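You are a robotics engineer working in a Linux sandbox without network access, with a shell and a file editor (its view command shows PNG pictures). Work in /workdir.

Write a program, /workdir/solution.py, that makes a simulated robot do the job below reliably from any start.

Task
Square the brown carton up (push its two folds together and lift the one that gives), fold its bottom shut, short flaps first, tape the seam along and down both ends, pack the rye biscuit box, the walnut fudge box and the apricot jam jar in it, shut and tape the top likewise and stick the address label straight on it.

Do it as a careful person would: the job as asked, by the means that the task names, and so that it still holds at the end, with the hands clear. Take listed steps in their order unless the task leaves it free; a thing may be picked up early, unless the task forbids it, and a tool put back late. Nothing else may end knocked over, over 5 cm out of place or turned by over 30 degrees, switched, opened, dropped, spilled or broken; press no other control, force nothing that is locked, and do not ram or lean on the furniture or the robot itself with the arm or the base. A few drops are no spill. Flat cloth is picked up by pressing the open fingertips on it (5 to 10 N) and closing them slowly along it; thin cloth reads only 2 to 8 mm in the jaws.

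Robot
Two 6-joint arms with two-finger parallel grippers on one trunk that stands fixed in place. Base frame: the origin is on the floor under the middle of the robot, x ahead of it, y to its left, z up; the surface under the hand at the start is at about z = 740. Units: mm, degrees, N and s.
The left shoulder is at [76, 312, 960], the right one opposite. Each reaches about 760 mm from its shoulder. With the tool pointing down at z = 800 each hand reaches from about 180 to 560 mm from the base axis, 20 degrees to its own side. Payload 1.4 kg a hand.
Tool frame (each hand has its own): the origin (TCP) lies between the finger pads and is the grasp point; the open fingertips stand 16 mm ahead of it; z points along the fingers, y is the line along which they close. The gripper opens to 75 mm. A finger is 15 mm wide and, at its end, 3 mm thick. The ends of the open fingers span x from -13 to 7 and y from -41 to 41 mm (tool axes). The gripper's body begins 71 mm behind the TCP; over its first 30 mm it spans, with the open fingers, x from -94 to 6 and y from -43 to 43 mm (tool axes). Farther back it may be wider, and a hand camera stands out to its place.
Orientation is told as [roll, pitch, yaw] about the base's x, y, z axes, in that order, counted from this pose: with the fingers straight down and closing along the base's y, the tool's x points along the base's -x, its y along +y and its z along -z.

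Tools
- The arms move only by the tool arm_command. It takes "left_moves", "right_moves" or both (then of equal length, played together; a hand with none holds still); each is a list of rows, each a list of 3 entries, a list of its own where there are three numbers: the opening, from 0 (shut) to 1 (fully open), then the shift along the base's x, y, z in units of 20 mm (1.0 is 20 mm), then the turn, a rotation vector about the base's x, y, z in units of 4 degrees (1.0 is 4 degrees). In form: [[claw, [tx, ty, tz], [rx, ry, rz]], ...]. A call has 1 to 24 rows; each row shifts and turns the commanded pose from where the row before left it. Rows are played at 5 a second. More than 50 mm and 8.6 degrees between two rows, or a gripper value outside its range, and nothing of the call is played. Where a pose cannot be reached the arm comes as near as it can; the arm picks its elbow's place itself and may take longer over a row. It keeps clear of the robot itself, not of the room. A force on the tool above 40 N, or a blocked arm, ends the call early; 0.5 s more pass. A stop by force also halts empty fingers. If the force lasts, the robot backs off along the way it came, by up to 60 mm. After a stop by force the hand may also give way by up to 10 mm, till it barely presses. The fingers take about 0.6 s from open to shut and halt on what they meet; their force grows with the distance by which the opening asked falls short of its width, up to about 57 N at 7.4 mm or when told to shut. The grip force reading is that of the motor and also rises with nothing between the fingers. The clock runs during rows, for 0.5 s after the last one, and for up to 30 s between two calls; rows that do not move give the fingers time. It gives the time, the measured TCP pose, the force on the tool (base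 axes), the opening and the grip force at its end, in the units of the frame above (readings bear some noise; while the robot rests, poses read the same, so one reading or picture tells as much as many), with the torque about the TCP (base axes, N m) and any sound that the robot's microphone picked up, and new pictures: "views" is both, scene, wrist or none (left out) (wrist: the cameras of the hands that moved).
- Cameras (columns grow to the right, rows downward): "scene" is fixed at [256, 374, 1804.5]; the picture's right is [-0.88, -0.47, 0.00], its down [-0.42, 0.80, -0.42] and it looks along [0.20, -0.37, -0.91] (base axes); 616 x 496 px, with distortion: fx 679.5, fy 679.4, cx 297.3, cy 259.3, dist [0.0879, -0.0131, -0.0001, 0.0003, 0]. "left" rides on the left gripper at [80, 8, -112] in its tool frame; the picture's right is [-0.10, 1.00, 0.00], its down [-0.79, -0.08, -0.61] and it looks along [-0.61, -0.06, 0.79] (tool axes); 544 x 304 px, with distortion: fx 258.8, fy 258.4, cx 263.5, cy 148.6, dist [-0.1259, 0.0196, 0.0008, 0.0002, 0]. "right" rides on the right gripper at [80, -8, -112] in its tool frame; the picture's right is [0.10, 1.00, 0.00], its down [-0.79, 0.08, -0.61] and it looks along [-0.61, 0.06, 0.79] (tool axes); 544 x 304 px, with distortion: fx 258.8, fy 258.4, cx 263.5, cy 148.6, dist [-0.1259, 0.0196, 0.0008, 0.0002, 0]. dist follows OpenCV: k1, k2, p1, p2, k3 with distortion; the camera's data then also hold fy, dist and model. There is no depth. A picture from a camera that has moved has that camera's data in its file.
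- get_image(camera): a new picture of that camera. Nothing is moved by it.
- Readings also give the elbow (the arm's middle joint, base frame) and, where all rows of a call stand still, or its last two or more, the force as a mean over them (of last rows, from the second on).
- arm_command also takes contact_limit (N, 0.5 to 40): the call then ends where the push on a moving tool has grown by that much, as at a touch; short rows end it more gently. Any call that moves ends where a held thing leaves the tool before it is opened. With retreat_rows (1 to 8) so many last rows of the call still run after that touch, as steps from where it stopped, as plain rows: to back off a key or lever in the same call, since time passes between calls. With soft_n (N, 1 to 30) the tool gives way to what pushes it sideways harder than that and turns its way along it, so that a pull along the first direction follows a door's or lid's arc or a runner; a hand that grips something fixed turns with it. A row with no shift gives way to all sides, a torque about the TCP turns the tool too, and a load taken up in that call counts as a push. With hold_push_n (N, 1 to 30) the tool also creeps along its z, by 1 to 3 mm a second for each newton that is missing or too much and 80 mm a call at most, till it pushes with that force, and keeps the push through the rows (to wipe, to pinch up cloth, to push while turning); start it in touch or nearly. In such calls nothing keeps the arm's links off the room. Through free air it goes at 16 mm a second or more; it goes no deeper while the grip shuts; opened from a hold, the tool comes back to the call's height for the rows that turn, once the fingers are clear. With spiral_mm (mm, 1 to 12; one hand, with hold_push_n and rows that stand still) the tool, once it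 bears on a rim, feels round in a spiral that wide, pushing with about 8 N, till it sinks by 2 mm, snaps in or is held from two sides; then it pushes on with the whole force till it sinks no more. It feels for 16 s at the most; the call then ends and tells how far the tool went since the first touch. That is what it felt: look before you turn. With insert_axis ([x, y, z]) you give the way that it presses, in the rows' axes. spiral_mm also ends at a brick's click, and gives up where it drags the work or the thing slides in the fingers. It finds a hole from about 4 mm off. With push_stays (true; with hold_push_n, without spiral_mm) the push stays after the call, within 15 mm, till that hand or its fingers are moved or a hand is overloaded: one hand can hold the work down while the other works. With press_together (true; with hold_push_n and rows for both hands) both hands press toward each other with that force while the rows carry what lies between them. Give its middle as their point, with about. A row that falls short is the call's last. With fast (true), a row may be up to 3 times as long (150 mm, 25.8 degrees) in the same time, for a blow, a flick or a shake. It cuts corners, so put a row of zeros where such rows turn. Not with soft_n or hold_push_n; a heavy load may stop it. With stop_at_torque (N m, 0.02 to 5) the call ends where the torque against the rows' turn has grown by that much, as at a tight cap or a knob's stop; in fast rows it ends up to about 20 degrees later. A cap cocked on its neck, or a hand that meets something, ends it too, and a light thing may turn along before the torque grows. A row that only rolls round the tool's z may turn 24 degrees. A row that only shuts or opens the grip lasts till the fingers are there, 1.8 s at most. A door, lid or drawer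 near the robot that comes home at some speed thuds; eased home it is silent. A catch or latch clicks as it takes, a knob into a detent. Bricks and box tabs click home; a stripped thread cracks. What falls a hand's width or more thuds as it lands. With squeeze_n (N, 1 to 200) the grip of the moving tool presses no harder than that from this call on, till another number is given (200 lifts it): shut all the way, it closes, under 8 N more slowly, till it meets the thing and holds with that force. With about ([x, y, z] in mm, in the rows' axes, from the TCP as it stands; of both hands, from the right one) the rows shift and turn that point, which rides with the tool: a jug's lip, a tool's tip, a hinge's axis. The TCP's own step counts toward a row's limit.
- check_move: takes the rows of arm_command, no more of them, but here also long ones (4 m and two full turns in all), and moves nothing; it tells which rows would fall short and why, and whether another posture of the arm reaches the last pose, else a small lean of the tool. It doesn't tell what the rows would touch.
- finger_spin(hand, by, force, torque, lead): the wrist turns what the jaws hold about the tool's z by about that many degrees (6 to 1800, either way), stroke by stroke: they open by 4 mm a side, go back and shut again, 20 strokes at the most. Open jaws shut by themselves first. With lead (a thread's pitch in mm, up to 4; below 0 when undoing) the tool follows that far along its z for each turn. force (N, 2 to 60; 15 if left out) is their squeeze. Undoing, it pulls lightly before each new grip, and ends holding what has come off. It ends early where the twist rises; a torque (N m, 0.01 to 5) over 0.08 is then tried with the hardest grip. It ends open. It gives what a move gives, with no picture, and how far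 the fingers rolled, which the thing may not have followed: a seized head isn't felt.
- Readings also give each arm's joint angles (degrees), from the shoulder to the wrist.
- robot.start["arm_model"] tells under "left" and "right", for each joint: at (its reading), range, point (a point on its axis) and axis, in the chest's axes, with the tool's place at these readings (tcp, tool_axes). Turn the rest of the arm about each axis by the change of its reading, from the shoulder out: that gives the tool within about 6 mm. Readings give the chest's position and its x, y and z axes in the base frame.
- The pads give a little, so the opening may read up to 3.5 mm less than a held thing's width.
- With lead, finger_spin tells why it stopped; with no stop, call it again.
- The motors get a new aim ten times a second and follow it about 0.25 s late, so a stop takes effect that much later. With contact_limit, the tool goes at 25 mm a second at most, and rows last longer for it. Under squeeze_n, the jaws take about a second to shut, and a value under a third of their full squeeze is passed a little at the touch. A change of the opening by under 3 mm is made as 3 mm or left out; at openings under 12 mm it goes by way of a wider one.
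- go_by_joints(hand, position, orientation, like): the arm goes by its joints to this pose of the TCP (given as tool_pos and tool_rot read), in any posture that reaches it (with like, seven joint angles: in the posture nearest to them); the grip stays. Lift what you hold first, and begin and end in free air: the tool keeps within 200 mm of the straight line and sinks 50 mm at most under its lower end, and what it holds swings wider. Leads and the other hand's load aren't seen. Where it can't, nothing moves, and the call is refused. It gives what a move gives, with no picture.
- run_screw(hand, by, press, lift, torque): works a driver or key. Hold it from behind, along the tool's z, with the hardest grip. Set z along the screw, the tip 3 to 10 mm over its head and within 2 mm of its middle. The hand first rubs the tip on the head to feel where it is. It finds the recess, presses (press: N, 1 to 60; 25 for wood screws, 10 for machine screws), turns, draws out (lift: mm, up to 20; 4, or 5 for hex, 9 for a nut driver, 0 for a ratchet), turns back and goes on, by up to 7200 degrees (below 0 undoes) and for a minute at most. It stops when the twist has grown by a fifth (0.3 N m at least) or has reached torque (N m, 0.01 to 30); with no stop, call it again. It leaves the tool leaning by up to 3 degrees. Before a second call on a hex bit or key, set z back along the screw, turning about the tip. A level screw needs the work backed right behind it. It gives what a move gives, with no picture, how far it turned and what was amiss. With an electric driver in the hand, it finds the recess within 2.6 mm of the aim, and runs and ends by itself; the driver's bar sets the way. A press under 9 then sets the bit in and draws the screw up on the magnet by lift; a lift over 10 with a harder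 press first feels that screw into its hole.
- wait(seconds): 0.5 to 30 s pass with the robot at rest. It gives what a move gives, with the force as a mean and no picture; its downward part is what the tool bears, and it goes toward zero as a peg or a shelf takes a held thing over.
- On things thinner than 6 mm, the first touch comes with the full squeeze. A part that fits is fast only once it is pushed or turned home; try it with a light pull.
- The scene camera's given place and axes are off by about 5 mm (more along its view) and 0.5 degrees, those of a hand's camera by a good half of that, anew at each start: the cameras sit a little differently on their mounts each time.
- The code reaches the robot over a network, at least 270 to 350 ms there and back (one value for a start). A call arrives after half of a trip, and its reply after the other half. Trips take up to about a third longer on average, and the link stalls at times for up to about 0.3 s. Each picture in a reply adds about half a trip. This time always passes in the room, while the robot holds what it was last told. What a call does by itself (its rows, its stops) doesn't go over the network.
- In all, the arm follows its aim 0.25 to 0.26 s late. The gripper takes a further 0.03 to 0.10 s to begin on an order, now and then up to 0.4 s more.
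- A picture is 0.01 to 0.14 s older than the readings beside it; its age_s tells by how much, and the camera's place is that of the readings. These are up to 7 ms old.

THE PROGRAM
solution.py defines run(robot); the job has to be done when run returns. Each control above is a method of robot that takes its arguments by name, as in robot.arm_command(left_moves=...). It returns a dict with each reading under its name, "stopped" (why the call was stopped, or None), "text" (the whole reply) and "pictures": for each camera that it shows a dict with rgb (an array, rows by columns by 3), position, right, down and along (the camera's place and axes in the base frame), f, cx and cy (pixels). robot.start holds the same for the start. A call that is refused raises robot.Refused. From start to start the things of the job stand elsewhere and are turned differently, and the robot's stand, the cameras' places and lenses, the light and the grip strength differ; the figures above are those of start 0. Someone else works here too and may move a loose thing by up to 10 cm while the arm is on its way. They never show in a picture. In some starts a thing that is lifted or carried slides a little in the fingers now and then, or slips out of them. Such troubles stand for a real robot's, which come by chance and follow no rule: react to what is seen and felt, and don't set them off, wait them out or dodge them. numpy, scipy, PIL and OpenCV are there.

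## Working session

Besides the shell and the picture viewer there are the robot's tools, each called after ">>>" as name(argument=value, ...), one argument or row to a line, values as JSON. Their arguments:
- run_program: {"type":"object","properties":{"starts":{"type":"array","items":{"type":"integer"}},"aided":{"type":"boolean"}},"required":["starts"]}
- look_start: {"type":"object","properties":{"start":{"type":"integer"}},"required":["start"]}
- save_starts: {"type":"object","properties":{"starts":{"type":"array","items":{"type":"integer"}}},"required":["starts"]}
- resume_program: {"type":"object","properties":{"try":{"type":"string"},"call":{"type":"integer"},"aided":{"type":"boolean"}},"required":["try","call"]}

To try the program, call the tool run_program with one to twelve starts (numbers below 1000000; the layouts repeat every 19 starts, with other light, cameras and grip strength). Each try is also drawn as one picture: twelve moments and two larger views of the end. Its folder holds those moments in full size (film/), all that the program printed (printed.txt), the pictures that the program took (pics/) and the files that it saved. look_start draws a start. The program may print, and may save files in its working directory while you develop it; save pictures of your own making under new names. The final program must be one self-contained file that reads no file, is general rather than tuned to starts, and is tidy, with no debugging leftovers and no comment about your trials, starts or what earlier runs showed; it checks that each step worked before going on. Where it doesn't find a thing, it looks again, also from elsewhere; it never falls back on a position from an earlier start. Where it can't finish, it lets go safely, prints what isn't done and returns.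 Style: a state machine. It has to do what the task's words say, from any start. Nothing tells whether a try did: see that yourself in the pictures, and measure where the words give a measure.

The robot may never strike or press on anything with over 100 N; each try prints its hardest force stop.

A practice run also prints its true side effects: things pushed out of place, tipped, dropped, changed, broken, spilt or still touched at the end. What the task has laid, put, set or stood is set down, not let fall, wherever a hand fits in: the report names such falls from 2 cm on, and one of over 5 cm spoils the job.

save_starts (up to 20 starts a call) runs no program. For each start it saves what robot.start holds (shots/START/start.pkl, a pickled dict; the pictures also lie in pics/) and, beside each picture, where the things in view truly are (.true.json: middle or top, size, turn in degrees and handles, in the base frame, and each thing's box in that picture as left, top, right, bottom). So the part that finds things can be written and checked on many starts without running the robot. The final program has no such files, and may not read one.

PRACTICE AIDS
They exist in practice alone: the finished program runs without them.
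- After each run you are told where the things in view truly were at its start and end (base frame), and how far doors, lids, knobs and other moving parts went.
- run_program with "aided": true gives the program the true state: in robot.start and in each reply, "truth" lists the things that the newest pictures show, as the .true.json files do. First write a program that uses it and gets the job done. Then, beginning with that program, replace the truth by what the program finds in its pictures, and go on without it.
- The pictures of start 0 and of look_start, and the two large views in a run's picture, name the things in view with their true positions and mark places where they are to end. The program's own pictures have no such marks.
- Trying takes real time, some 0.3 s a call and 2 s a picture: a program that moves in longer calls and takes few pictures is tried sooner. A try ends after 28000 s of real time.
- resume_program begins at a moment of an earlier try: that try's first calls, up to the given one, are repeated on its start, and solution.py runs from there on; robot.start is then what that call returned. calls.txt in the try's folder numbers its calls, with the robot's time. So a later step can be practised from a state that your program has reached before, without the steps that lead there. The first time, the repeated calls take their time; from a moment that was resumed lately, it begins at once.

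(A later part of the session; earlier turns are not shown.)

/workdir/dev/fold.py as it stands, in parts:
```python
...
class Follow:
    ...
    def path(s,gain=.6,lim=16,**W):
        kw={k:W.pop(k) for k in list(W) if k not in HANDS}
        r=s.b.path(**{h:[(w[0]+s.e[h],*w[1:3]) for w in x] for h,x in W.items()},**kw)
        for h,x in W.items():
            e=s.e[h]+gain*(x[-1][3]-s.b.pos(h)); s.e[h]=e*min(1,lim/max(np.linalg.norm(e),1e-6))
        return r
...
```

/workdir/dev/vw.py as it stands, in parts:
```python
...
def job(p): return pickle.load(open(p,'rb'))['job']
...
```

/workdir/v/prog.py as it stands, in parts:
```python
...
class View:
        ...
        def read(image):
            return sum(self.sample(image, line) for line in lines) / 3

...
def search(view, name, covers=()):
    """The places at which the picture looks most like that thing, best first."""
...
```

```bash
cd /workdir/dev; cat > t1.py <<'E'
from vw import *
import re
for f in sorted(glob.glob('/workdir/runs/13[126]_*/')):
    L=open(f+'log.txt').read().split('\n'); k=[i for i,l in enumerate(L) if ' stand_up ' in l]
    if not k: continue
    l=next((l for l in L[k[0]:] if 'look bottom' in l),None)
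    if not l: continue
    n=int(re.search(r'\[(\d+)\]',l)[1]); S=sorted((int(os.path.basename(p).split('_')[1]),p) for p in glob.glob(f+'state_*.pkl')); j=job([p for m,p in S if m<n][-1])
    t,e=(np.array([float(x) if x!='-' else np.nan for x in g.split(',')]) for g in re.findall(r'\(([-\d,]+)\)',l)[:2])
    b=t+e*('NO' not in l); rim=Rim('bottom',*j.place); ks=[x for x in L[k[0]:] if ' stand_up ' in x and ' g45' not in x and ' g75' not in x][:8]
    last=[x for x in ks if re.search(r' g[0-9] ',x)][-1]
    print(f[-12:-1],I(j.place),'off',I(np.r_[(vec(*b[:2],922)-rim.middle)@rim.axes[:,:2],b[2]-j.place[2]]),'skew,left',I(t[[3,6]]),last.split('|')[1])
E
timeout 100 python t1.py
```

```text
131_start57 (454,-25,150) off (4,-1,1) skew,left (1,6) r (494,41,984) e(13,16,22) F(-3,-1,13) g3 
131_start58 (410,5,144) off (5,4,1) skew,left (-2,4) r (456,65,981) e(11,12,18) F(-2,-3,9) g3 
131_start59 (441,30,150) off (9,-20,1) skew,left (0,10) r (473,86,976) e(8,12,16) F(-3,-4,10) g2 
131_start61 (435,40,152) off (10,-5,2) skew,left (-3,10) r (469,100,977) e(10,18,16) F(0,0,4) g3 
131_start63 (435,22,150) off (7,-5,2) skew,left (-5,5) r (475,85,981) e(11,14,16) F(-3,-3,14) g3 
131_start65 (410,15,146) off (3,-14,0) skew,left (-1,6) r (455,79,983) e(13,16,21) F(-2,-1,12) g3 
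131_start66 (435,30,150) off (7,-11,0) skew,left (-3,11) r (471,88,975) e(9,14,14) F(0,-2,4) g2 
131_start73 (447,15,150) off (-2,4,3) skew,left (2,14) r (487,81,987) e(16,23,28) F(1,3,5) g3 
132_start76 (460,-25,148) off (3,3,0) skew,left (0,6) r (503,37,981) e(13,13,18) F(-3,-2,12) g3 
132_start77 (410,15,146) off (7,1,2) skew,left (0,4) r (454,79,984) e(11,17,22) F(-2,-2,13) g3 
132_start78 (435,30,150) off (6,1,0) skew,left (0,11) r (470,86,978) e(8,10,18) F(-2,-5,8) g2 
132_start79 (447,7,150) off (-8,-7,4) skew,left (3,6) r (487,73,985) e(12,16,24) F(-4,-3,12) g3 
132_start80 (435,40,153) off (-16,51,5) skew,left (-12,6) r (474,111,985) e(13,27,23) F(2,3,9) g3 
132_start81 (422,-10,144) off (4,-1,-1) skew,left (0,4) r (467,52,980) e(10,16,16) F(-1,-1,11) g3 
132_start82 (435,40,150) off (-1,-25,5) skew,left (-1,5) r (479,112,990) e(16,30,28) F(1,2,9) g3 
132_start83 (441,15,150) off (-11,9,9) skew,left (2,4) r (483,86,985) e(13,21,24) F(-2,-2,10) g3 
132_start84 (410,15,148) off (-,-,-) skew,left (-,-) r (374,-46,1037) e(-1,-1,0) F(-3,-2,-3) g3 
132_start85 (435,30,150) off (7,-6,-1) skew,left (0,12) r (468,84,976) e(8,9,17) F(0,1,10) g3 
136_start86 (447,7,150) off (-4,8,3) skew,left (1,8) r (488,73,983) e(15,17,22) F(1,1,13) g3 
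136_start87 (435,22,150) off (-9,-9,5) skew,left (2,4) r (472,90,983) e(10,17,22) F(-4,-4,10) g2 
136_start88 (454,-10,147) off (4,-12,0) skew,left (0,4) r (492,48,978) e(6,8,14) F(-4,-4,10) g3 
136_start89 (435,22,150) off (-6,-8,4) skew,left (4,5) r (476,93,986) e(14,21,26) F(-1,0,14) g2 
136_start90 (416,-10,144) off (3,-17,1) skew,left (0,3) r (460,48,979) e(10,10,16) F(-3,-3,11) g3 
136_start91 (441,15,150) off (39,166,1) skew,left (-8,21) r (475,64,977) e(5,-6,14) F(-2,-4,17) g3 
136_start92 (441,25,150) off (-5,2,5) skew,left (2,11) r (482,89,984) e(17,21,25) F(-1,1,6) g3 
136_start93 (435,40,152) off (-2,-7,2) skew,left (3,15) r (471,103,983) e(14,21,26) F(3,3,10) g2 
136_start95 (460,-25,148) off (6,1,0) skew,left (1,6) r (501,39,983) e(12,15,21) F(-2,-1,13) g3 
136_start96 (410,15,146) off (6,5,0) skew,left (-1,4) r (454,78,980) e(10,15,16) F(-3,-2,7) g3 
136_start98 (447,7,150) off (-5,-2,3) skew,left (2,6) r (487,75,985) e(12,17,23) F(-2,-3,12) g3 
```

```bash
cd /workdir; wc -l src/*.py; cat solution.py; sed -n 1,520p src/d_job.py
```

```text
   485 src/a_arms.py
   541 src/b_eyes.py
   299 src/c_poses.py
  1193 src/d_job.py
  2518 total
import sys; sys.path.insert(0,'/workdir/dev')
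from harness import *
def run(robot): Dev(robot,spy=('fold_short',),loud=True).run(until=('fold_long',),most=12,troubles=2)


# ---------------------------------------------------------------- the job

THINGS = ('flat carton', 'feeder', 'gun', RYE, FUDGE, JAR)
CARTONS = ('flat carton', 'lying carton', 'bottom', 'top')
UNKNOWN = [block((400, 0, 780), (600, 1400, 80)), block((700, 0, 900), (300, 900, 400))]
# Where a hand's camera looks from and at, counted from the things on its side, and the roll of its wrist.
VIEWS = (((60, 60, 330), (0, 50, 0), 0), ((-130, 110, 300), (20, 0, 0), 80), ((90, -110, 280), (0, 0, 0), -50),
         ((-60, -100, 300), (0, 40, 0), -90), ((30, 90, 260), (-20, -90, 0), 60), ((110, 20, 250), (-20, -20, 0), 0))
# The same in the base frame, for the left hand, as long as a thing is missing.
FURTHER_VIEWS = (((400, 450, 1060), (430, 460, 740)), ((330, 80, 1080), (650, -30, 820)), ((300, 340, 1050), (320, 360, 740)),
                 ((470, 330, 1050), (540, 340, 740)), ((370, 530, 1050), (430, 570, 740)))
# The heights at which the left and the right fingers meet the folds, try by try.
FOLD_HEIGHTS = ((3.2, 7.6), (3.2, 9), (4.4, 7.6), (3.2, 6.2), (4.4, 9.3), (2.6, 5))
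SCOOP_DIPS = (42, 50)
SLIDES = range(0, 151, 30)
# The roller's place along the seam and over it, the gun's lean, and its push along the seam and upward.
TAPE_START = ((-116, -48, 12, 9, 1), (-116, -30, 12, 9, 1), (-116, -5, 12, 9, 2), (-116, 12, 12, 7, 3), (-112, 23, 10, 3, 1),
              (-103, 21, 8, 2), (-96, 14, 6, 2, -7), (-55, 14, 5, 2, -8), (-15, 14, 5, 2, -8))
TAPE_END = ((20, 14, 15, 1, -7), (55, 14, 30, 1, -7), (85, 14, 45, 1, -6), (104, 14, 54, 1, -6),
            (118, 12, 57, 0, -5), (131, 2, 59), (131, -10, 59), (116, -16, 59, -7), (116, -36, 59, -7))
TAPE_CUT = ((116, -56, 59, -7), (116, -56, 48, -6), (116, -56, 38, -5), (117, -56, 30, -5))
# The left hand's way into the carton for each of the goods: along the seam, across it, height, dip and lean.
WAYS_IN = {name: [(s, across * part, z, dip, lean * part) for s, z, dip, part in (
    (-5, 985, 72, 0), (-5, 950, 78, 0), (-8, 900, 80, .3), (-12, 860, 80, .6), (-16, 820, 80, 1), (-16, 780, 80, 1))]
    for name, across, lean in ((RYE, 34, 12), (FUDGE, -30, -12))}
WAYS_IN[JAR] = [(-40, 0, 975, 60), (-42, 0, 930, 60), (-60, 0, 905, 60), (-62, 0, 860, 59), (-62, 0, 820, 55), (-62, 0, 779, 54)]


TASKS = ('square the carton up', 'fold and tape the bottom', *(f'pack the {name}' for name in GOODS),
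         'fold and tape the top', 'put the tape gun back', 'stick the label on')
# Where the job takes up again when a state has failed, if not with that same state.
RETRY = {**dict.fromkeys(('make_room', 'square', 'overbend', 'stand_up', 'place_carton', 'true_up', 'spread', 'fold_short',
                          'fold_long', 'refold', 'hold_flaps', 'check_seam', 'turn_over'), 'find_carton'),
         'tape': 'regrip_gun', 'lay_label': 'find_label'}
MOST_FAILURES = 4


class Job:
    """Each state is a method that does one step, checks it, and gives the next state or raises Trouble."""

    def __init__(self, robot):
        self.arms = Arms(robot)
        self.world = World(self.arms)
        self.state, self.failed, self.end = 'survey', None, 'bottom'
        self.todo, self.tries = list(TASKS), Counter()
        self.scene = View('scene', robot.start['pictures']['scene'], {}, [])
        self.parks = {hand: self.choose_park(hand) for hand in HANDS}
        self.leaflet, self.place, self.settled = None, None, False
        self.gun_home, self.gun_rest, self.taped, self.picked_at = None, None, False, None

    def run(self):
        while self.state != 'done':
            self.step()
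        print('Not done: ' + '; '.join(self.todo) if self.todo else 'The parcel is packed, taped and labelled.')

    def step(self):
        try:
            self.state = getattr(self, self.state)()
        except (Trouble, self.arms.robot.Refused) as trouble:
            print(f'{self.state}: {trouble}')
            self.tries['failed', self.state, self.end] += 1
            self.failed, self.state = self.state, 'done' if self.state == 'stop' else 'recover'

    def tick(self, task):
        self.todo = [each for each in self.todo if each != task]

    # ------------------------------------------------------------ moving and looking

    def travel(self, hand, pose, *but, **options):
        self.arms.travel(hand, pose, self.world.blocks(*but), **options)

    def choose_park(self, hand):
        """A place at the side from which the arm hides little from the scene camera."""
        side = SIDE[hand]
        rays = np.array([(x, y, TABLE) for x in range(250, 700, 50) for y in range(-450, 451, 50)]) - self.scene.eye
        parks = [Pose(vec(x, y * side, 955), rot(Z, yaw * side) @ DOWN, 1)
                 for x, y, yaw in ((270, 520, 45), (200, 560, 60), (110, 580, 80), (20, 580, 98))]
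        return min(parks, key=lambda park: (self.scene.cast(rays, arm_blocks(hand, park, 10))[0] >= 0).sum())

    def park(self, *hands):
        for hand in hands:
            if norm(self.arms.goal(hand).p - self.parks[hand].p) > 30:
                self.travel(hand, self.parks[hand])

    def viewpoint(self, hand, eye, target, wrist=0, grip=1):
        """A free pose that shows the target from about there, with the wrist rolled about as asked."""
        best, blocks = (-np.inf, None), self.world.blocks()
        for share in (0, .2, .4, .7):
            poses = [looking(hand, eye + (vec(380, 260 * SIDE[hand], 1050) - eye) * share, target, roll)
                     for roll in range(0, 360, 15)]
            q, spare = map(np.array, zip(*(solve(hand, pose.p, pose.R) for pose in poses)))
            free = (spare > 3) & (self.arms.clearance(hand, q, grip, blocks).min(1) > 25)
            score = np.where(free, -np.abs(q[:, 5] - wrist) - 75 * share, -np.inf)
            if score.max() > best[0]:
                best = (score.max(), poses[score.argmax()]._replace(grip=grip))
        return best[1]

    def view_from(self, hand, eye, target, wrist=0):
        pose = self.viewpoint(hand, eye, target, wrist)
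        if pose is not None:
            self.travel(hand, pose)
        return self.world.shoot(hand)

    def look(self, name, spread, views):
        """Finds a thing again that has shifted by about the spread, or else farther.

        Gives the share of its edges that shows there, or 0 if that is too little.
        """
        world = self.world
        start, before = world.belief(), world[name]
        best = (0, 0, start, False)
        for width, first in product((1, 2, None), range(len(views))):
            if best[3]:
                break
            world.believe(start)
            if width:
                world.loosen(name, np.multiply(spread, width))
            elif not world.locate(views[first], name, np.maximum(spread, np.resize((9, 9, 5, 0, 0, 0, 0, 0), len(spread)))):
                continue
            for view in views[first + (not width):] + views[:first]:
                world.observe(view, [name])
            found, count = world.count_edges(name, views)
            score = (found - .2 * count) * (1 if width else .85)
            if score > best[0] and found > .3 * count:
                likely = not width or (np.abs(world[name] - before) < 2 * width * np.add(spread, .3))[:3].all()
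                best = (score, found / count, world.belief(), likely and found > .42 * count)
        world.believe(best[2])
        return best[1]

    def check_there(self, name, *hands):
        """Makes sure that nobody has moved a thing while the hands were on their way."""
        world, views = self.world, self.shots('scene', *hands)
        before, place, spread = world.belief(), world[name], np.full(len(world[name]), 2)
        world.loosen(name, spread)
        found, count = world.count_edges(name, views)
        if found < .35 * count - 3 and not (self.look(name, spread, views) and norm((world[name] - place)[:2]) < 12):
            raise Trouble(f'the {name} is not where it was')
        world.believe(before)

    def tell_carton(self, guesses, views):
        """Takes the one of the guesses (name, state, spread) that shows best, and gives the state that follows."""
        world = self.world
        start, best = world.belief(), (0, None, None)
        for name, state, spread in guesses:
            world.forget(*CARTONS)
            world.put(name, state, 1)
            share = self.look(name, spread, views)
            if share > best[0] and not (name == 'lying carton' and world[name][3] < 14):
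                best = (share, name, world[name])
            world.believe(start)
        world.forget(*CARTONS)
        _, name, state = best
        if name is None:
            raise Trouble('the carton is not to be seen')
        world.put(name, state, 1)
        if name == 'lying carton':
            return 'overbend' if state[3] < 70 else 'stand_up'
        if name == 'flat carton':
            return 'make_room'
        self.end = name
        return 'turn_over' if name == 'bottom' and TASKS[1] not in self.todo else 'place_carton'

    def shots(self, *cameras):
        return [self.world.shoot(camera) for camera in cameras]

    def look_at_goods(self, name):
        """Looks for one of the goods again, with the left hand from above and with the scene camera."""
        middle = vec(*self.world[name][:2], TABLE + 20)
        for eye in ((-70, 40, 270), (40, -60, 300), (-110, 120, 250)):
            if self.look(name, (12, 12, 8), [self.view_from('left', middle + eye, middle), self.world.shoot('scene')]):
                return self.world[name]
        raise Trouble(f'the {name} is not to be seen')

    def look_at_flat(self, spread):
        if not self.look('flat carton', spread, self.shots('scene', *HANDS)):
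            raise Trouble('the flat carton is not to be seen')

    def table_edge(self):
        return self.leaflet[0] - 375

    def rim(self):
        return Rim(self.end, *self.world[self.end][:4])

    # ------------------------------------------------------------ survey

    def search_view(self, view):
        world = self.world
        known = list(world.things)
        if known:
            world.observe(view, known)
        for name in THINGS:
            if name not in known:
                world.locate(view, name, (20, 20, 8))
        world.aim(view)
        if self.leaflet is None:
            self.leaflet = next(iter(search(view, 'leaflet')), None)
        world.fixed = UNKNOWN[1:] if self.leaflet is None else standing(LEAFLET)(*self.leaflet)

    def missing(self):
        return [name for name in THINGS if name not in self.world.things] + ['leaflet'] * (self.leaflet is None)

    def survey(self):
        """Finds the things, and the errors of the joints and cameras from how the views disagree."""
        world = self.world
        world.fixed = UNKNOWN
        self.park(*HANDS)
        world.fixed = []
        self.search_view(world.shoot('scene'))
        for hand, away in (('left', vec(0, 170, 0)), ('right', vec(50, -320, 0))):
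            middle = vec(*(world['flat carton'][:2] if 'flat carton' in world.things else (400, 80)), TABLE) + away
            mirror, fixed = vec(1, SIDE[hand], 1), world.fixed
            world.fixed = fixed + UNKNOWN[:1]
            views = [self.view_from(hand, middle + mirror * eye, middle + mirror * aim, wrist)
                     for eye, aim, wrist in VIEWS]
            self.park(hand)
            world.fixed = fixed
            world.measure_fingertips(hand, views)
            for view in views:
                self.search_view(view)
        for hand in HANDS[::-1]:
            for eye, aim in FURTHER_VIEWS:
                if self.missing():
                    self.search_view(self.view_from(hand, *vec(1, SIDE[hand], 1) * (eye, aim)))
            self.park(hand)
        if self.missing():
            raise Trouble('not found: ' + ', '.join(self.missing()))
        self.arms.offsets = {hand: world[hand] for hand in HANDS}
        return 'make_room'

    # ------------------------------------------------------------ squaring up and standing up

    def stance(self, steps, alongs=(-10, -25, -38, 5, 20, 35), pitches=(0, 10, 20, 30, 40, -10, -20), leans=(30,)):
        """The most room that the hands can have, where along the folds that is, and how they tilt for it."""
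        blocks = self.world.blocks('flat carton', 'lying carton')

        def best_tilt(along, hand):
            return max((room([{hand: step[hand]} for step in steps(along, (tilt, tilt)) if hand in step], blocks, enough=16)
                        - abs(tilt[0]) / 10 + (tilt[1] - 30) * .8, tilt) for tilt in product(pitches, leans))

        plans = []
        for along in alongs:
            spare, tilts = zip(*(best_tilt(along, hand) for hand in HANDS))
            plans.append((min(spare) - abs(along + 5) / 12, along, tilts))
        return max(plans)

    def squeezing_stance(self, place, **options):
        def steps(*stance):
            sleeve = Sleeve(*place, *stance)
            return [sleeve.beside(7, (3, 4)), sleeve.squeezed(9, 28, (3, 8)), sleeve.squeezed(90, 4, (3, 8))]

        return self.stance(steps, **options)

    def sliding_room(self, place, shift):
        """The room for bending the carton over and for taking its flap, once it is slid to the right by so much."""
        blocks = self.world.blocks('flat carton', 'lying carton') + [PLATFORM]
        at = place + heading(place[2]) * shift
        clear = min(distances(scatter(lying_carton(*at, angle, 0)), blocks).min() for angle in (85, 135))
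        if clear < -10:
            return clear - 6
        scoop = max(room([{'right': pose} for pose in scooping(upper_hinge(*at, 89), at[2] + 90, dip)[1::4]], blocks)
                    for dip in SCOOP_DIPS)
        return min(clear - 4, scoop)

    def later_room(self, place):
        return max(self.sliding_room(place, shift) for shift in SLIDES)

    def roomier_place(self, place):
        """Where the flat carton can be drawn to have more room beside its folds."""
        blocks = self.world.blocks('flat carton')

        def clear(x, y, yaw):
            points = scatter(MODELS['flat carton'](x, y, yaw))
            folds = x + min(cos(yaw) * u for u in (-101, 251))
            return min(distances(points, blocks).min(), points[:, 0].min() - 150, folds - self.table_edge() - 50)

        def merit(goal):
            if min(clear(*at) for at in np.linspace(place, goal, 5)) < min(clear(*place) - 2, 6):
                return -np.inf
            near_flap = goal[0] + 100 * cos(goal[2]) + 145 * sin(goal[2])
            spare, cost = min(13, near_flap - 175), norm((goal - place) / (30, 30, 12))
            if spare - cost > best[0]:
                spare = min(spare, self.squeezing_stance(goal, alongs=(-35, -5, 30), pitches=(0, 25))[0])
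            if spare - cost > best[0]:
                spare = min(spare, self.later_room(goal) + 4)
            return spare - cost

        best = (-np.inf, tuple(place))
        best = max((merit(goal), tuple(goal)) for goal in (place, place if self.place is None else self.place))
        for spread, count in ((1, 200), (.4, 60), (.2, 30)):
            for goal in best[1] + self.arms.random.normal(size=(count, 3)) * (50, 35, 14) * spread:
                best = max(best, (merit(goal), tuple(goal)))
        return vec(*best[1])

    def clear_goods(self, poses, blocks):
        """Slides those of the goods away that would be too near to the left hand's poses or to the blocks."""
        middles, radii = balls('left', np.array([solve('left', pose.p, pose.R)[0] for pose in poses]), 0)
        for name in sorted(GOODS, key=lambda name: self.world[name][0]):
            def spare(place, name=name):
                own = MODELS[name](*place)
                return min((distances(middles, own) - radii).min(), distances(scatter(blocks), own).min()) - 8

            if spare(self.world[name]) < 4:
                self.shift_goods(name, spare)

    def make_room(self):
        """Draws the flat carton to where both hands fit beside its folds, with the goods out of the way."""
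        arms, world = self.arms, self.world
        place = world['flat carton']
        if self.tries['drawn', 'flat'] >= 5 or min(self.squeezing_stance(place)[0], self.later_room(place) + 3) > 8:
            return 'square'
        self.tries['drawn', 'flat'] += 1
        with world.without(*GOODS):
            self.place = goal = self.roomier_place(place)
            sleeve = Sleeve(*goal, *self.squeezing_stance(goal)[1:])
            slide = max(SLIDES, key=lambda shift: min(self.sliding_room(goal, shift), 10) + shift / 100)
        swept = [b for at in np.linspace(place, goal, 4)[1:] for b in MODELS['flat carton'](*at)]
        self.clear_goods([sleeve.finger('left', -112, z) for z in (3, 30)],
                         swept + lying_carton(*(goal + sleeve.u * slide), 135, 0))
        if norm(goal - place) < 8:
            return 'square'
        shifts = {hand: Sleeve(*goal).on_top(hand) - Sleeve(*place).on_top(hand) for hand in HANDS}
        press = {hand: -Z * (5 + 9 * norm(shifts[hand]) / max(map(norm, shifts.values()))) for hand in HANDS}
        drag = {hand: press[hand] + .5 * norm(press[hand]) * at_most(shifts[hand] / 10, 1) for hand in HANDS}
        stance = self.stance(lambda *stance: [Sleeve(*at, *stance).pressing(0, drag) for at in (place, goal)])[1:]
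        way = [Sleeve(*at, *stance) for at in np.linspace(place, goal, 5)]
        for hand, pose in way[0].pressing(30).items():
            self.travel(hand, pose)
        self.check_there('flat carton', *HANDS)
        arms.together([way[0].pressing(0), way[0].pressing(0, press)], step=6)
        arms.together([sleeve.pressing(0, drag) for sleeve in way], step=8, swing=3, learn=1)
        arms.trim = {hand: trim * (1, 1, 0) for hand, trim in arms.trim.items()}
        arms.together([way[-1].pressing(0, drag)], step=8)
        arms.untrim()
        arms.together([way[-1].pressing(0, press), way[-1].pressing(0), way[-1].pressing(90)], step=12)
        world.put('flat carton', goal, 1)
        self.look_at_flat((15, 15, 5))
        return 'make_room'

    def feel_table(self, sleeve):
        """Sets the fingertips on the table beside the folds, and learns its height from that."""
        arms = self.arms
        for hand, pose in sleeve.beside(9, (-14, -14)).items():
            for _ in range(3):
                touched = arms.move(**{hand: pose}, step=1.3, contact_limit=7)
                arms.shift(hand, arms.goal(hand).R[:, 2] * 3, step=1.5, rest=2)
                if not touched or arms.force(hand)[2] > 4:
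                    break
            if touched:
                self.world.touch_table(hand)
            arms.shift(hand, Z * 8)
        self.world.settle()
        self.settled = True

    def fold_gives(self, sleeve, heights):
        """Pushes the folds together and lifts the right one; they come nearer if it gives."""
        arms, low = self.arms, (4, 4.5)

        def misses(poses):
            return {hand: poses[hand].aim - arms.pose(hand).p for hand in HANDS}

        def span_after(*steps):
            arms.together([sleeve.squeezed(*step, heights) for step in steps], step=7, swing=3)
            return norm(np.subtract(*(pose.p + pose.R @ vec(-3, 0, 16) for pose in map(arms.pose, HANDS))))

        arms.together([sleeve.beside(8, low)], step=6, learn=1)
        sleeve.floor += max(arms.force('left')[2] - 5, 0) / 5
        arms.together([sleeve.beside(-3, low), sleeve.squeezed(2, 5, low)], step=3)
        sleeve.felt = {hand: -miss @ sleeve.u for hand, miss in misses(sleeve.squeezed(2, 5, low)).items()}
        gives = False
        if max(map(abs, sleeve.felt.values())) < 14 and sleeve.felt['left'] - sleeve.felt['right'] < 16:
            for _ in range(4):
                arms.together([sleeve.beside(7, heights), sleeve.beside(0, heights)], step=3.5, learn=.8)
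                sleeve.floor += max(arms.force('left')[2] - 7, 0) / 7
                if all(abs(miss[2]) < .6 and abs(miss @ sleeve.u) < 1.5
                       for miss in misses(sleeve.beside(0, heights)).values()):
                    break
            if span_after((2, 6)) > 340:
                flat = span_after((3, 16))
                span_after((8, 21), (9, 24))
                gives = span_after((9, 29)) > flat - 25 and 6 < flat - span_after((14, 22), (22, 18), (32, 16)) < 45
        if not gives:
            arms.untrim()
            arms.together([{hand: Pose(arms.pose(hand).p - sleeve.u * SIDE[hand] * out + Z * up) for hand in HANDS}
                           for out, up in ((0, 1), (10, 4), (16, 30))], step=8)
        return gives

    def square(self):
        """Pushes the folds together and lifts the right one, which gives."""
        arms, world = self.arms, self.world
        before = world['flat carton']
        spare, *stance = self.squeezing_stance(before, leans=(30, 24))
        if spare < -8:
            raise Trouble('there is no room beside the folds')
        for hand, pose in Sleeve(*before, *stance).beside(9, (40, 40)).items():
            self.travel(hand, pose)
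        self.look_at_flat((3, 3, 1))
        if norm(world['flat carton'] - before) > 10:
            return 'make_room'
        sleeve = Sleeve(*world['flat carton'], *stance)
        arms.together([sleeve.beside(9, (14, 16))], step=15, learn=.8)
        if not self.settled:
            self.feel_table(sleeve)
        place = world['flat carton']
        sleeve = Sleeve(*place, *stance)
        heights = FOLD_HEIGHTS[self.tries['squeezed'] % len(FOLD_HEIGHTS)]
        self.tries['squeezed'] += 1
        if self.fold_gives(sleeve, heights):
            arms.together([sleeve.squeezed(angle, np.interp(angle, (40, 90), (15, 4)), heights)
                           for angle in range(40, 91, 10)], step=7)
            arms.together([sleeve.squeezed(angle, 0, heights) for angle in range(90, 29, -10)], step=12)
            arms.move(right=[sleeve.finger('right', 250, 85), sleeve.finger('right', 245, 135)], step=15)
        following = self.tell_carton([('flat carton', place, (12, 12, 5)), ('lying carton', (*place, 30, 0), (8, 8, 3, 8, 1))],
                                     self.shots('scene', *HANDS))
        if following == 'make_room' and self.tries['squeezed'] >= 2 * len(FOLD_HEIGHTS):
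            raise Trouble('the carton stayed flat')
        return following

    def overbend(self):
        """Bends the walls over beyond upright so that they stay up, first sliding the carton off the goods."""
        arms, world = self.arms, self.world
        place, start = world['lying carton'][:3], world['lying carton'][3]

        def plan(shift):
            def steps(*stance):
                sleeve = Sleeve(*place, *stance)
                return [sleeve.opened(start, 0), sleeve.opened(90, 0), sleeve.opened(90, shift),
                        {'right': sleeve.astride(135, shift, 8)}]

            spare, *stance = self.stance(steps, (-30, 0, 30), (0, 15, 30, -15), (30, 18))
            return min(spare, self.sliding_room(place, shift)) - abs(shift - np.clip(place[1] + 60, 0, 150)) / 25, shift, stance

        _, shift, stance = max(map(plan, SLIDES))
        sleeve = Sleeve(*place, *stance)
        out = min(25, 152 - 150 * cos(start))
        ready = {'left': sleeve.finger('left', -110, 10), 'right': sleeve.astride(start, 0, -35, out)}
        for hand, pose in ready.items():
            if norm(arms.goal(hand).p - pose.p) > 90 or arms.goal(hand).p[2] < pose.p[2] - 25:
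                self.travel(hand, pose._replace(p=pose.p + Z * 30))
        arms.together([ready], step=15, learn=.8)
        arms.move(right=sleeve.astride(start, 0, 10, out), step=8)
        arms.together([sleeve.opened(angle, 0) for angle in np.linspace(start, 90, 9)], step=8)
        arms.move(right=sleeve.astride(90, 0, 9), step=5)
        if arms.pose('right').p[2] - arms.goal('right').p[2] < 3:
            arms.move(right=[sleeve.astride(angle, 0) for angle in np.linspace(90, start, 6)] + [sleeve.astride(start, 0, -60)], step=12)
            raise Trouble('the fold slipped from the fingers')
        arms.together([sleeve.opened(90, 0), sleeve.opened(90, shift)], step=10)
        arms.move(right=[sleeve.astride(100, shift), sleeve.astride(100, shift, 8)], step=6)
        place = place + sleeve.u * shift
        world.put('lying carton', (*place, 100, 0), 1)
        arms.move(left=[sleeve.finger('left', shift - 145, 28), sleeve.finger('left', shift - 175, 90)], step=15)
        self.park('left')
        arms.move(right=[sleeve.astride(angle, shift, 8) for angle in range(100, 136, 5)], step=8)
        arms.wait(8)
        arms.move(right=[sleeve.astride(angle, shift, press) for angle, press in (
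            (135, 0), (125, -3), (115, -6), (105, -10), (95, -18), (85, -35), (85, -60))], step=9)
        world.put('lying carton', (*place, 89, 0), 1)
        return 'stand_up'

    def work_steps(self, rim):
        """The poses at which folding and taping that end come nearest to limits: without the gun, and with it."""
        folding = [rim.spreading(40, 64, 4), rim.folding_near(0, 24), rim.folding_far(0, 12), rim.folding_far(90),
                   {'left': rim.on_creased(94), 'right': rim.fork(-8, 0, 10)}, {'left': rim.pinch_left(-8, .6, 50)},
                   {'left': rim.pinch_left(48), 'right': rim.fork(-8, 0, 10)}, {'left': rim.on_left(14, 12)},
                   {'left': rim.on_left(90, 2, 24), 'right': rim.on_right(-12, 25)}, {'right': rim.on_right(90, force=13)}]
        if rim.end == 'top':
            folding += [{'left': rim.inside(*way[0])} for way in WAYS_IN.values()]
        taping = [{'left': rim.holding(2, 18), 'right': rim.taping(-130, -50, 12)}]
        taping += [{'left': rim.holding_aside(3, 14), 'right': rim.taping(*step)}
                   for step in TAPE_END[2::3] + TAPE_CUT[-1:]]
        return folding, taping

    def choose_place(self, end):
        """Where on the table the carton leaves the arms the most room with that end up."""
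        blocks = self.world.blocks('lying carton', 'bottom', 'top')

        def spare(place):
            rim = Rim(end, *place)
            feet = np.array([rim.at(s, o, 760 - RIM[end]) for s in (-105, -50, 0, 50, 105) for o in (-80, 0, 80)])
            least = min(distances(feet, blocks).min() - 6, rim.at(60, -45, 0)[0] - self.table_edge())
            if least > -5:
                folding, taping = self.work_steps(rim)
                least = min(least, room(taping, blocks, gun_balls()))
                least = min(least, room(folding, blocks) + 5)
            return least - norm((vec(*place) - (430, 25, 149)) / (20, 20, 2))

        place = max(product((410, 435, 460), (-10, 15, 40), (144, 150, 156)), key=spare)
        for by in ((12, 15, 3), (6, 8, 1.5)):
            place = max([place] + [place + sign * step for step in np.diag(by) for sign in (1, -1)], key=spare)
        return vec(*place)

    def stand_up(self):
        """Takes the carton by its upper bottom flap and stands it on its top flaps."""
        arms, world = self.arms, self.world
        x, y, yaw, _, _ = world['lying carton']
        middle = vec(x, y, 820)
        self.park('left')
        views = [self.view_from('right', middle + rot(Z, yaw + 90) @ vec(-190, -130, 220), middle)]
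        if not self.look('lying carton', (12, 12, 5, 12, 3), self.shots('scene') + views):
            raise Trouble('the carton is not to be seen')
        x, y, yaw, angle, _ = world['lying carton']
        if angle < 66:
            raise Trouble('the walls sank back')
        azimuth = yaw + 90
        hinge = upper_hinge(x, y, yaw, angle)
        blocks = world.blocks('lying carton')
        self.place = self.choose_place('bottom')
        rim = Rim('bottom', *self.place)
        dip = max(SCOOP_DIPS, key=lambda dip: room(
            [{'right': pose} for pose in scooping(hinge, azimuth, dip)], blocks, enough=10) - dip / 10)
        last = max((78, 70, 62, 54), key=lambda last: min(slack('right', rim.tipped(95, last)), 6) + last / 20)
        way = scooping(hinge, azimuth, dip)
        self.travel('right', way[0])
        self.check_there('lying carton', 'right')
        arms.move(right=way[1:3], step=10)
        arms.move(right=way[3:] + [way[-1]._replace(grip=0)], step=5, rest=3)
        if not 1 < arms.gap('right') < 8:
            raise Trouble('the flap is not in the fingers')
        lifted = flap_pinch(hinge + heading(azimuth) * 10 + Z * 25, azimuth, dip)
```

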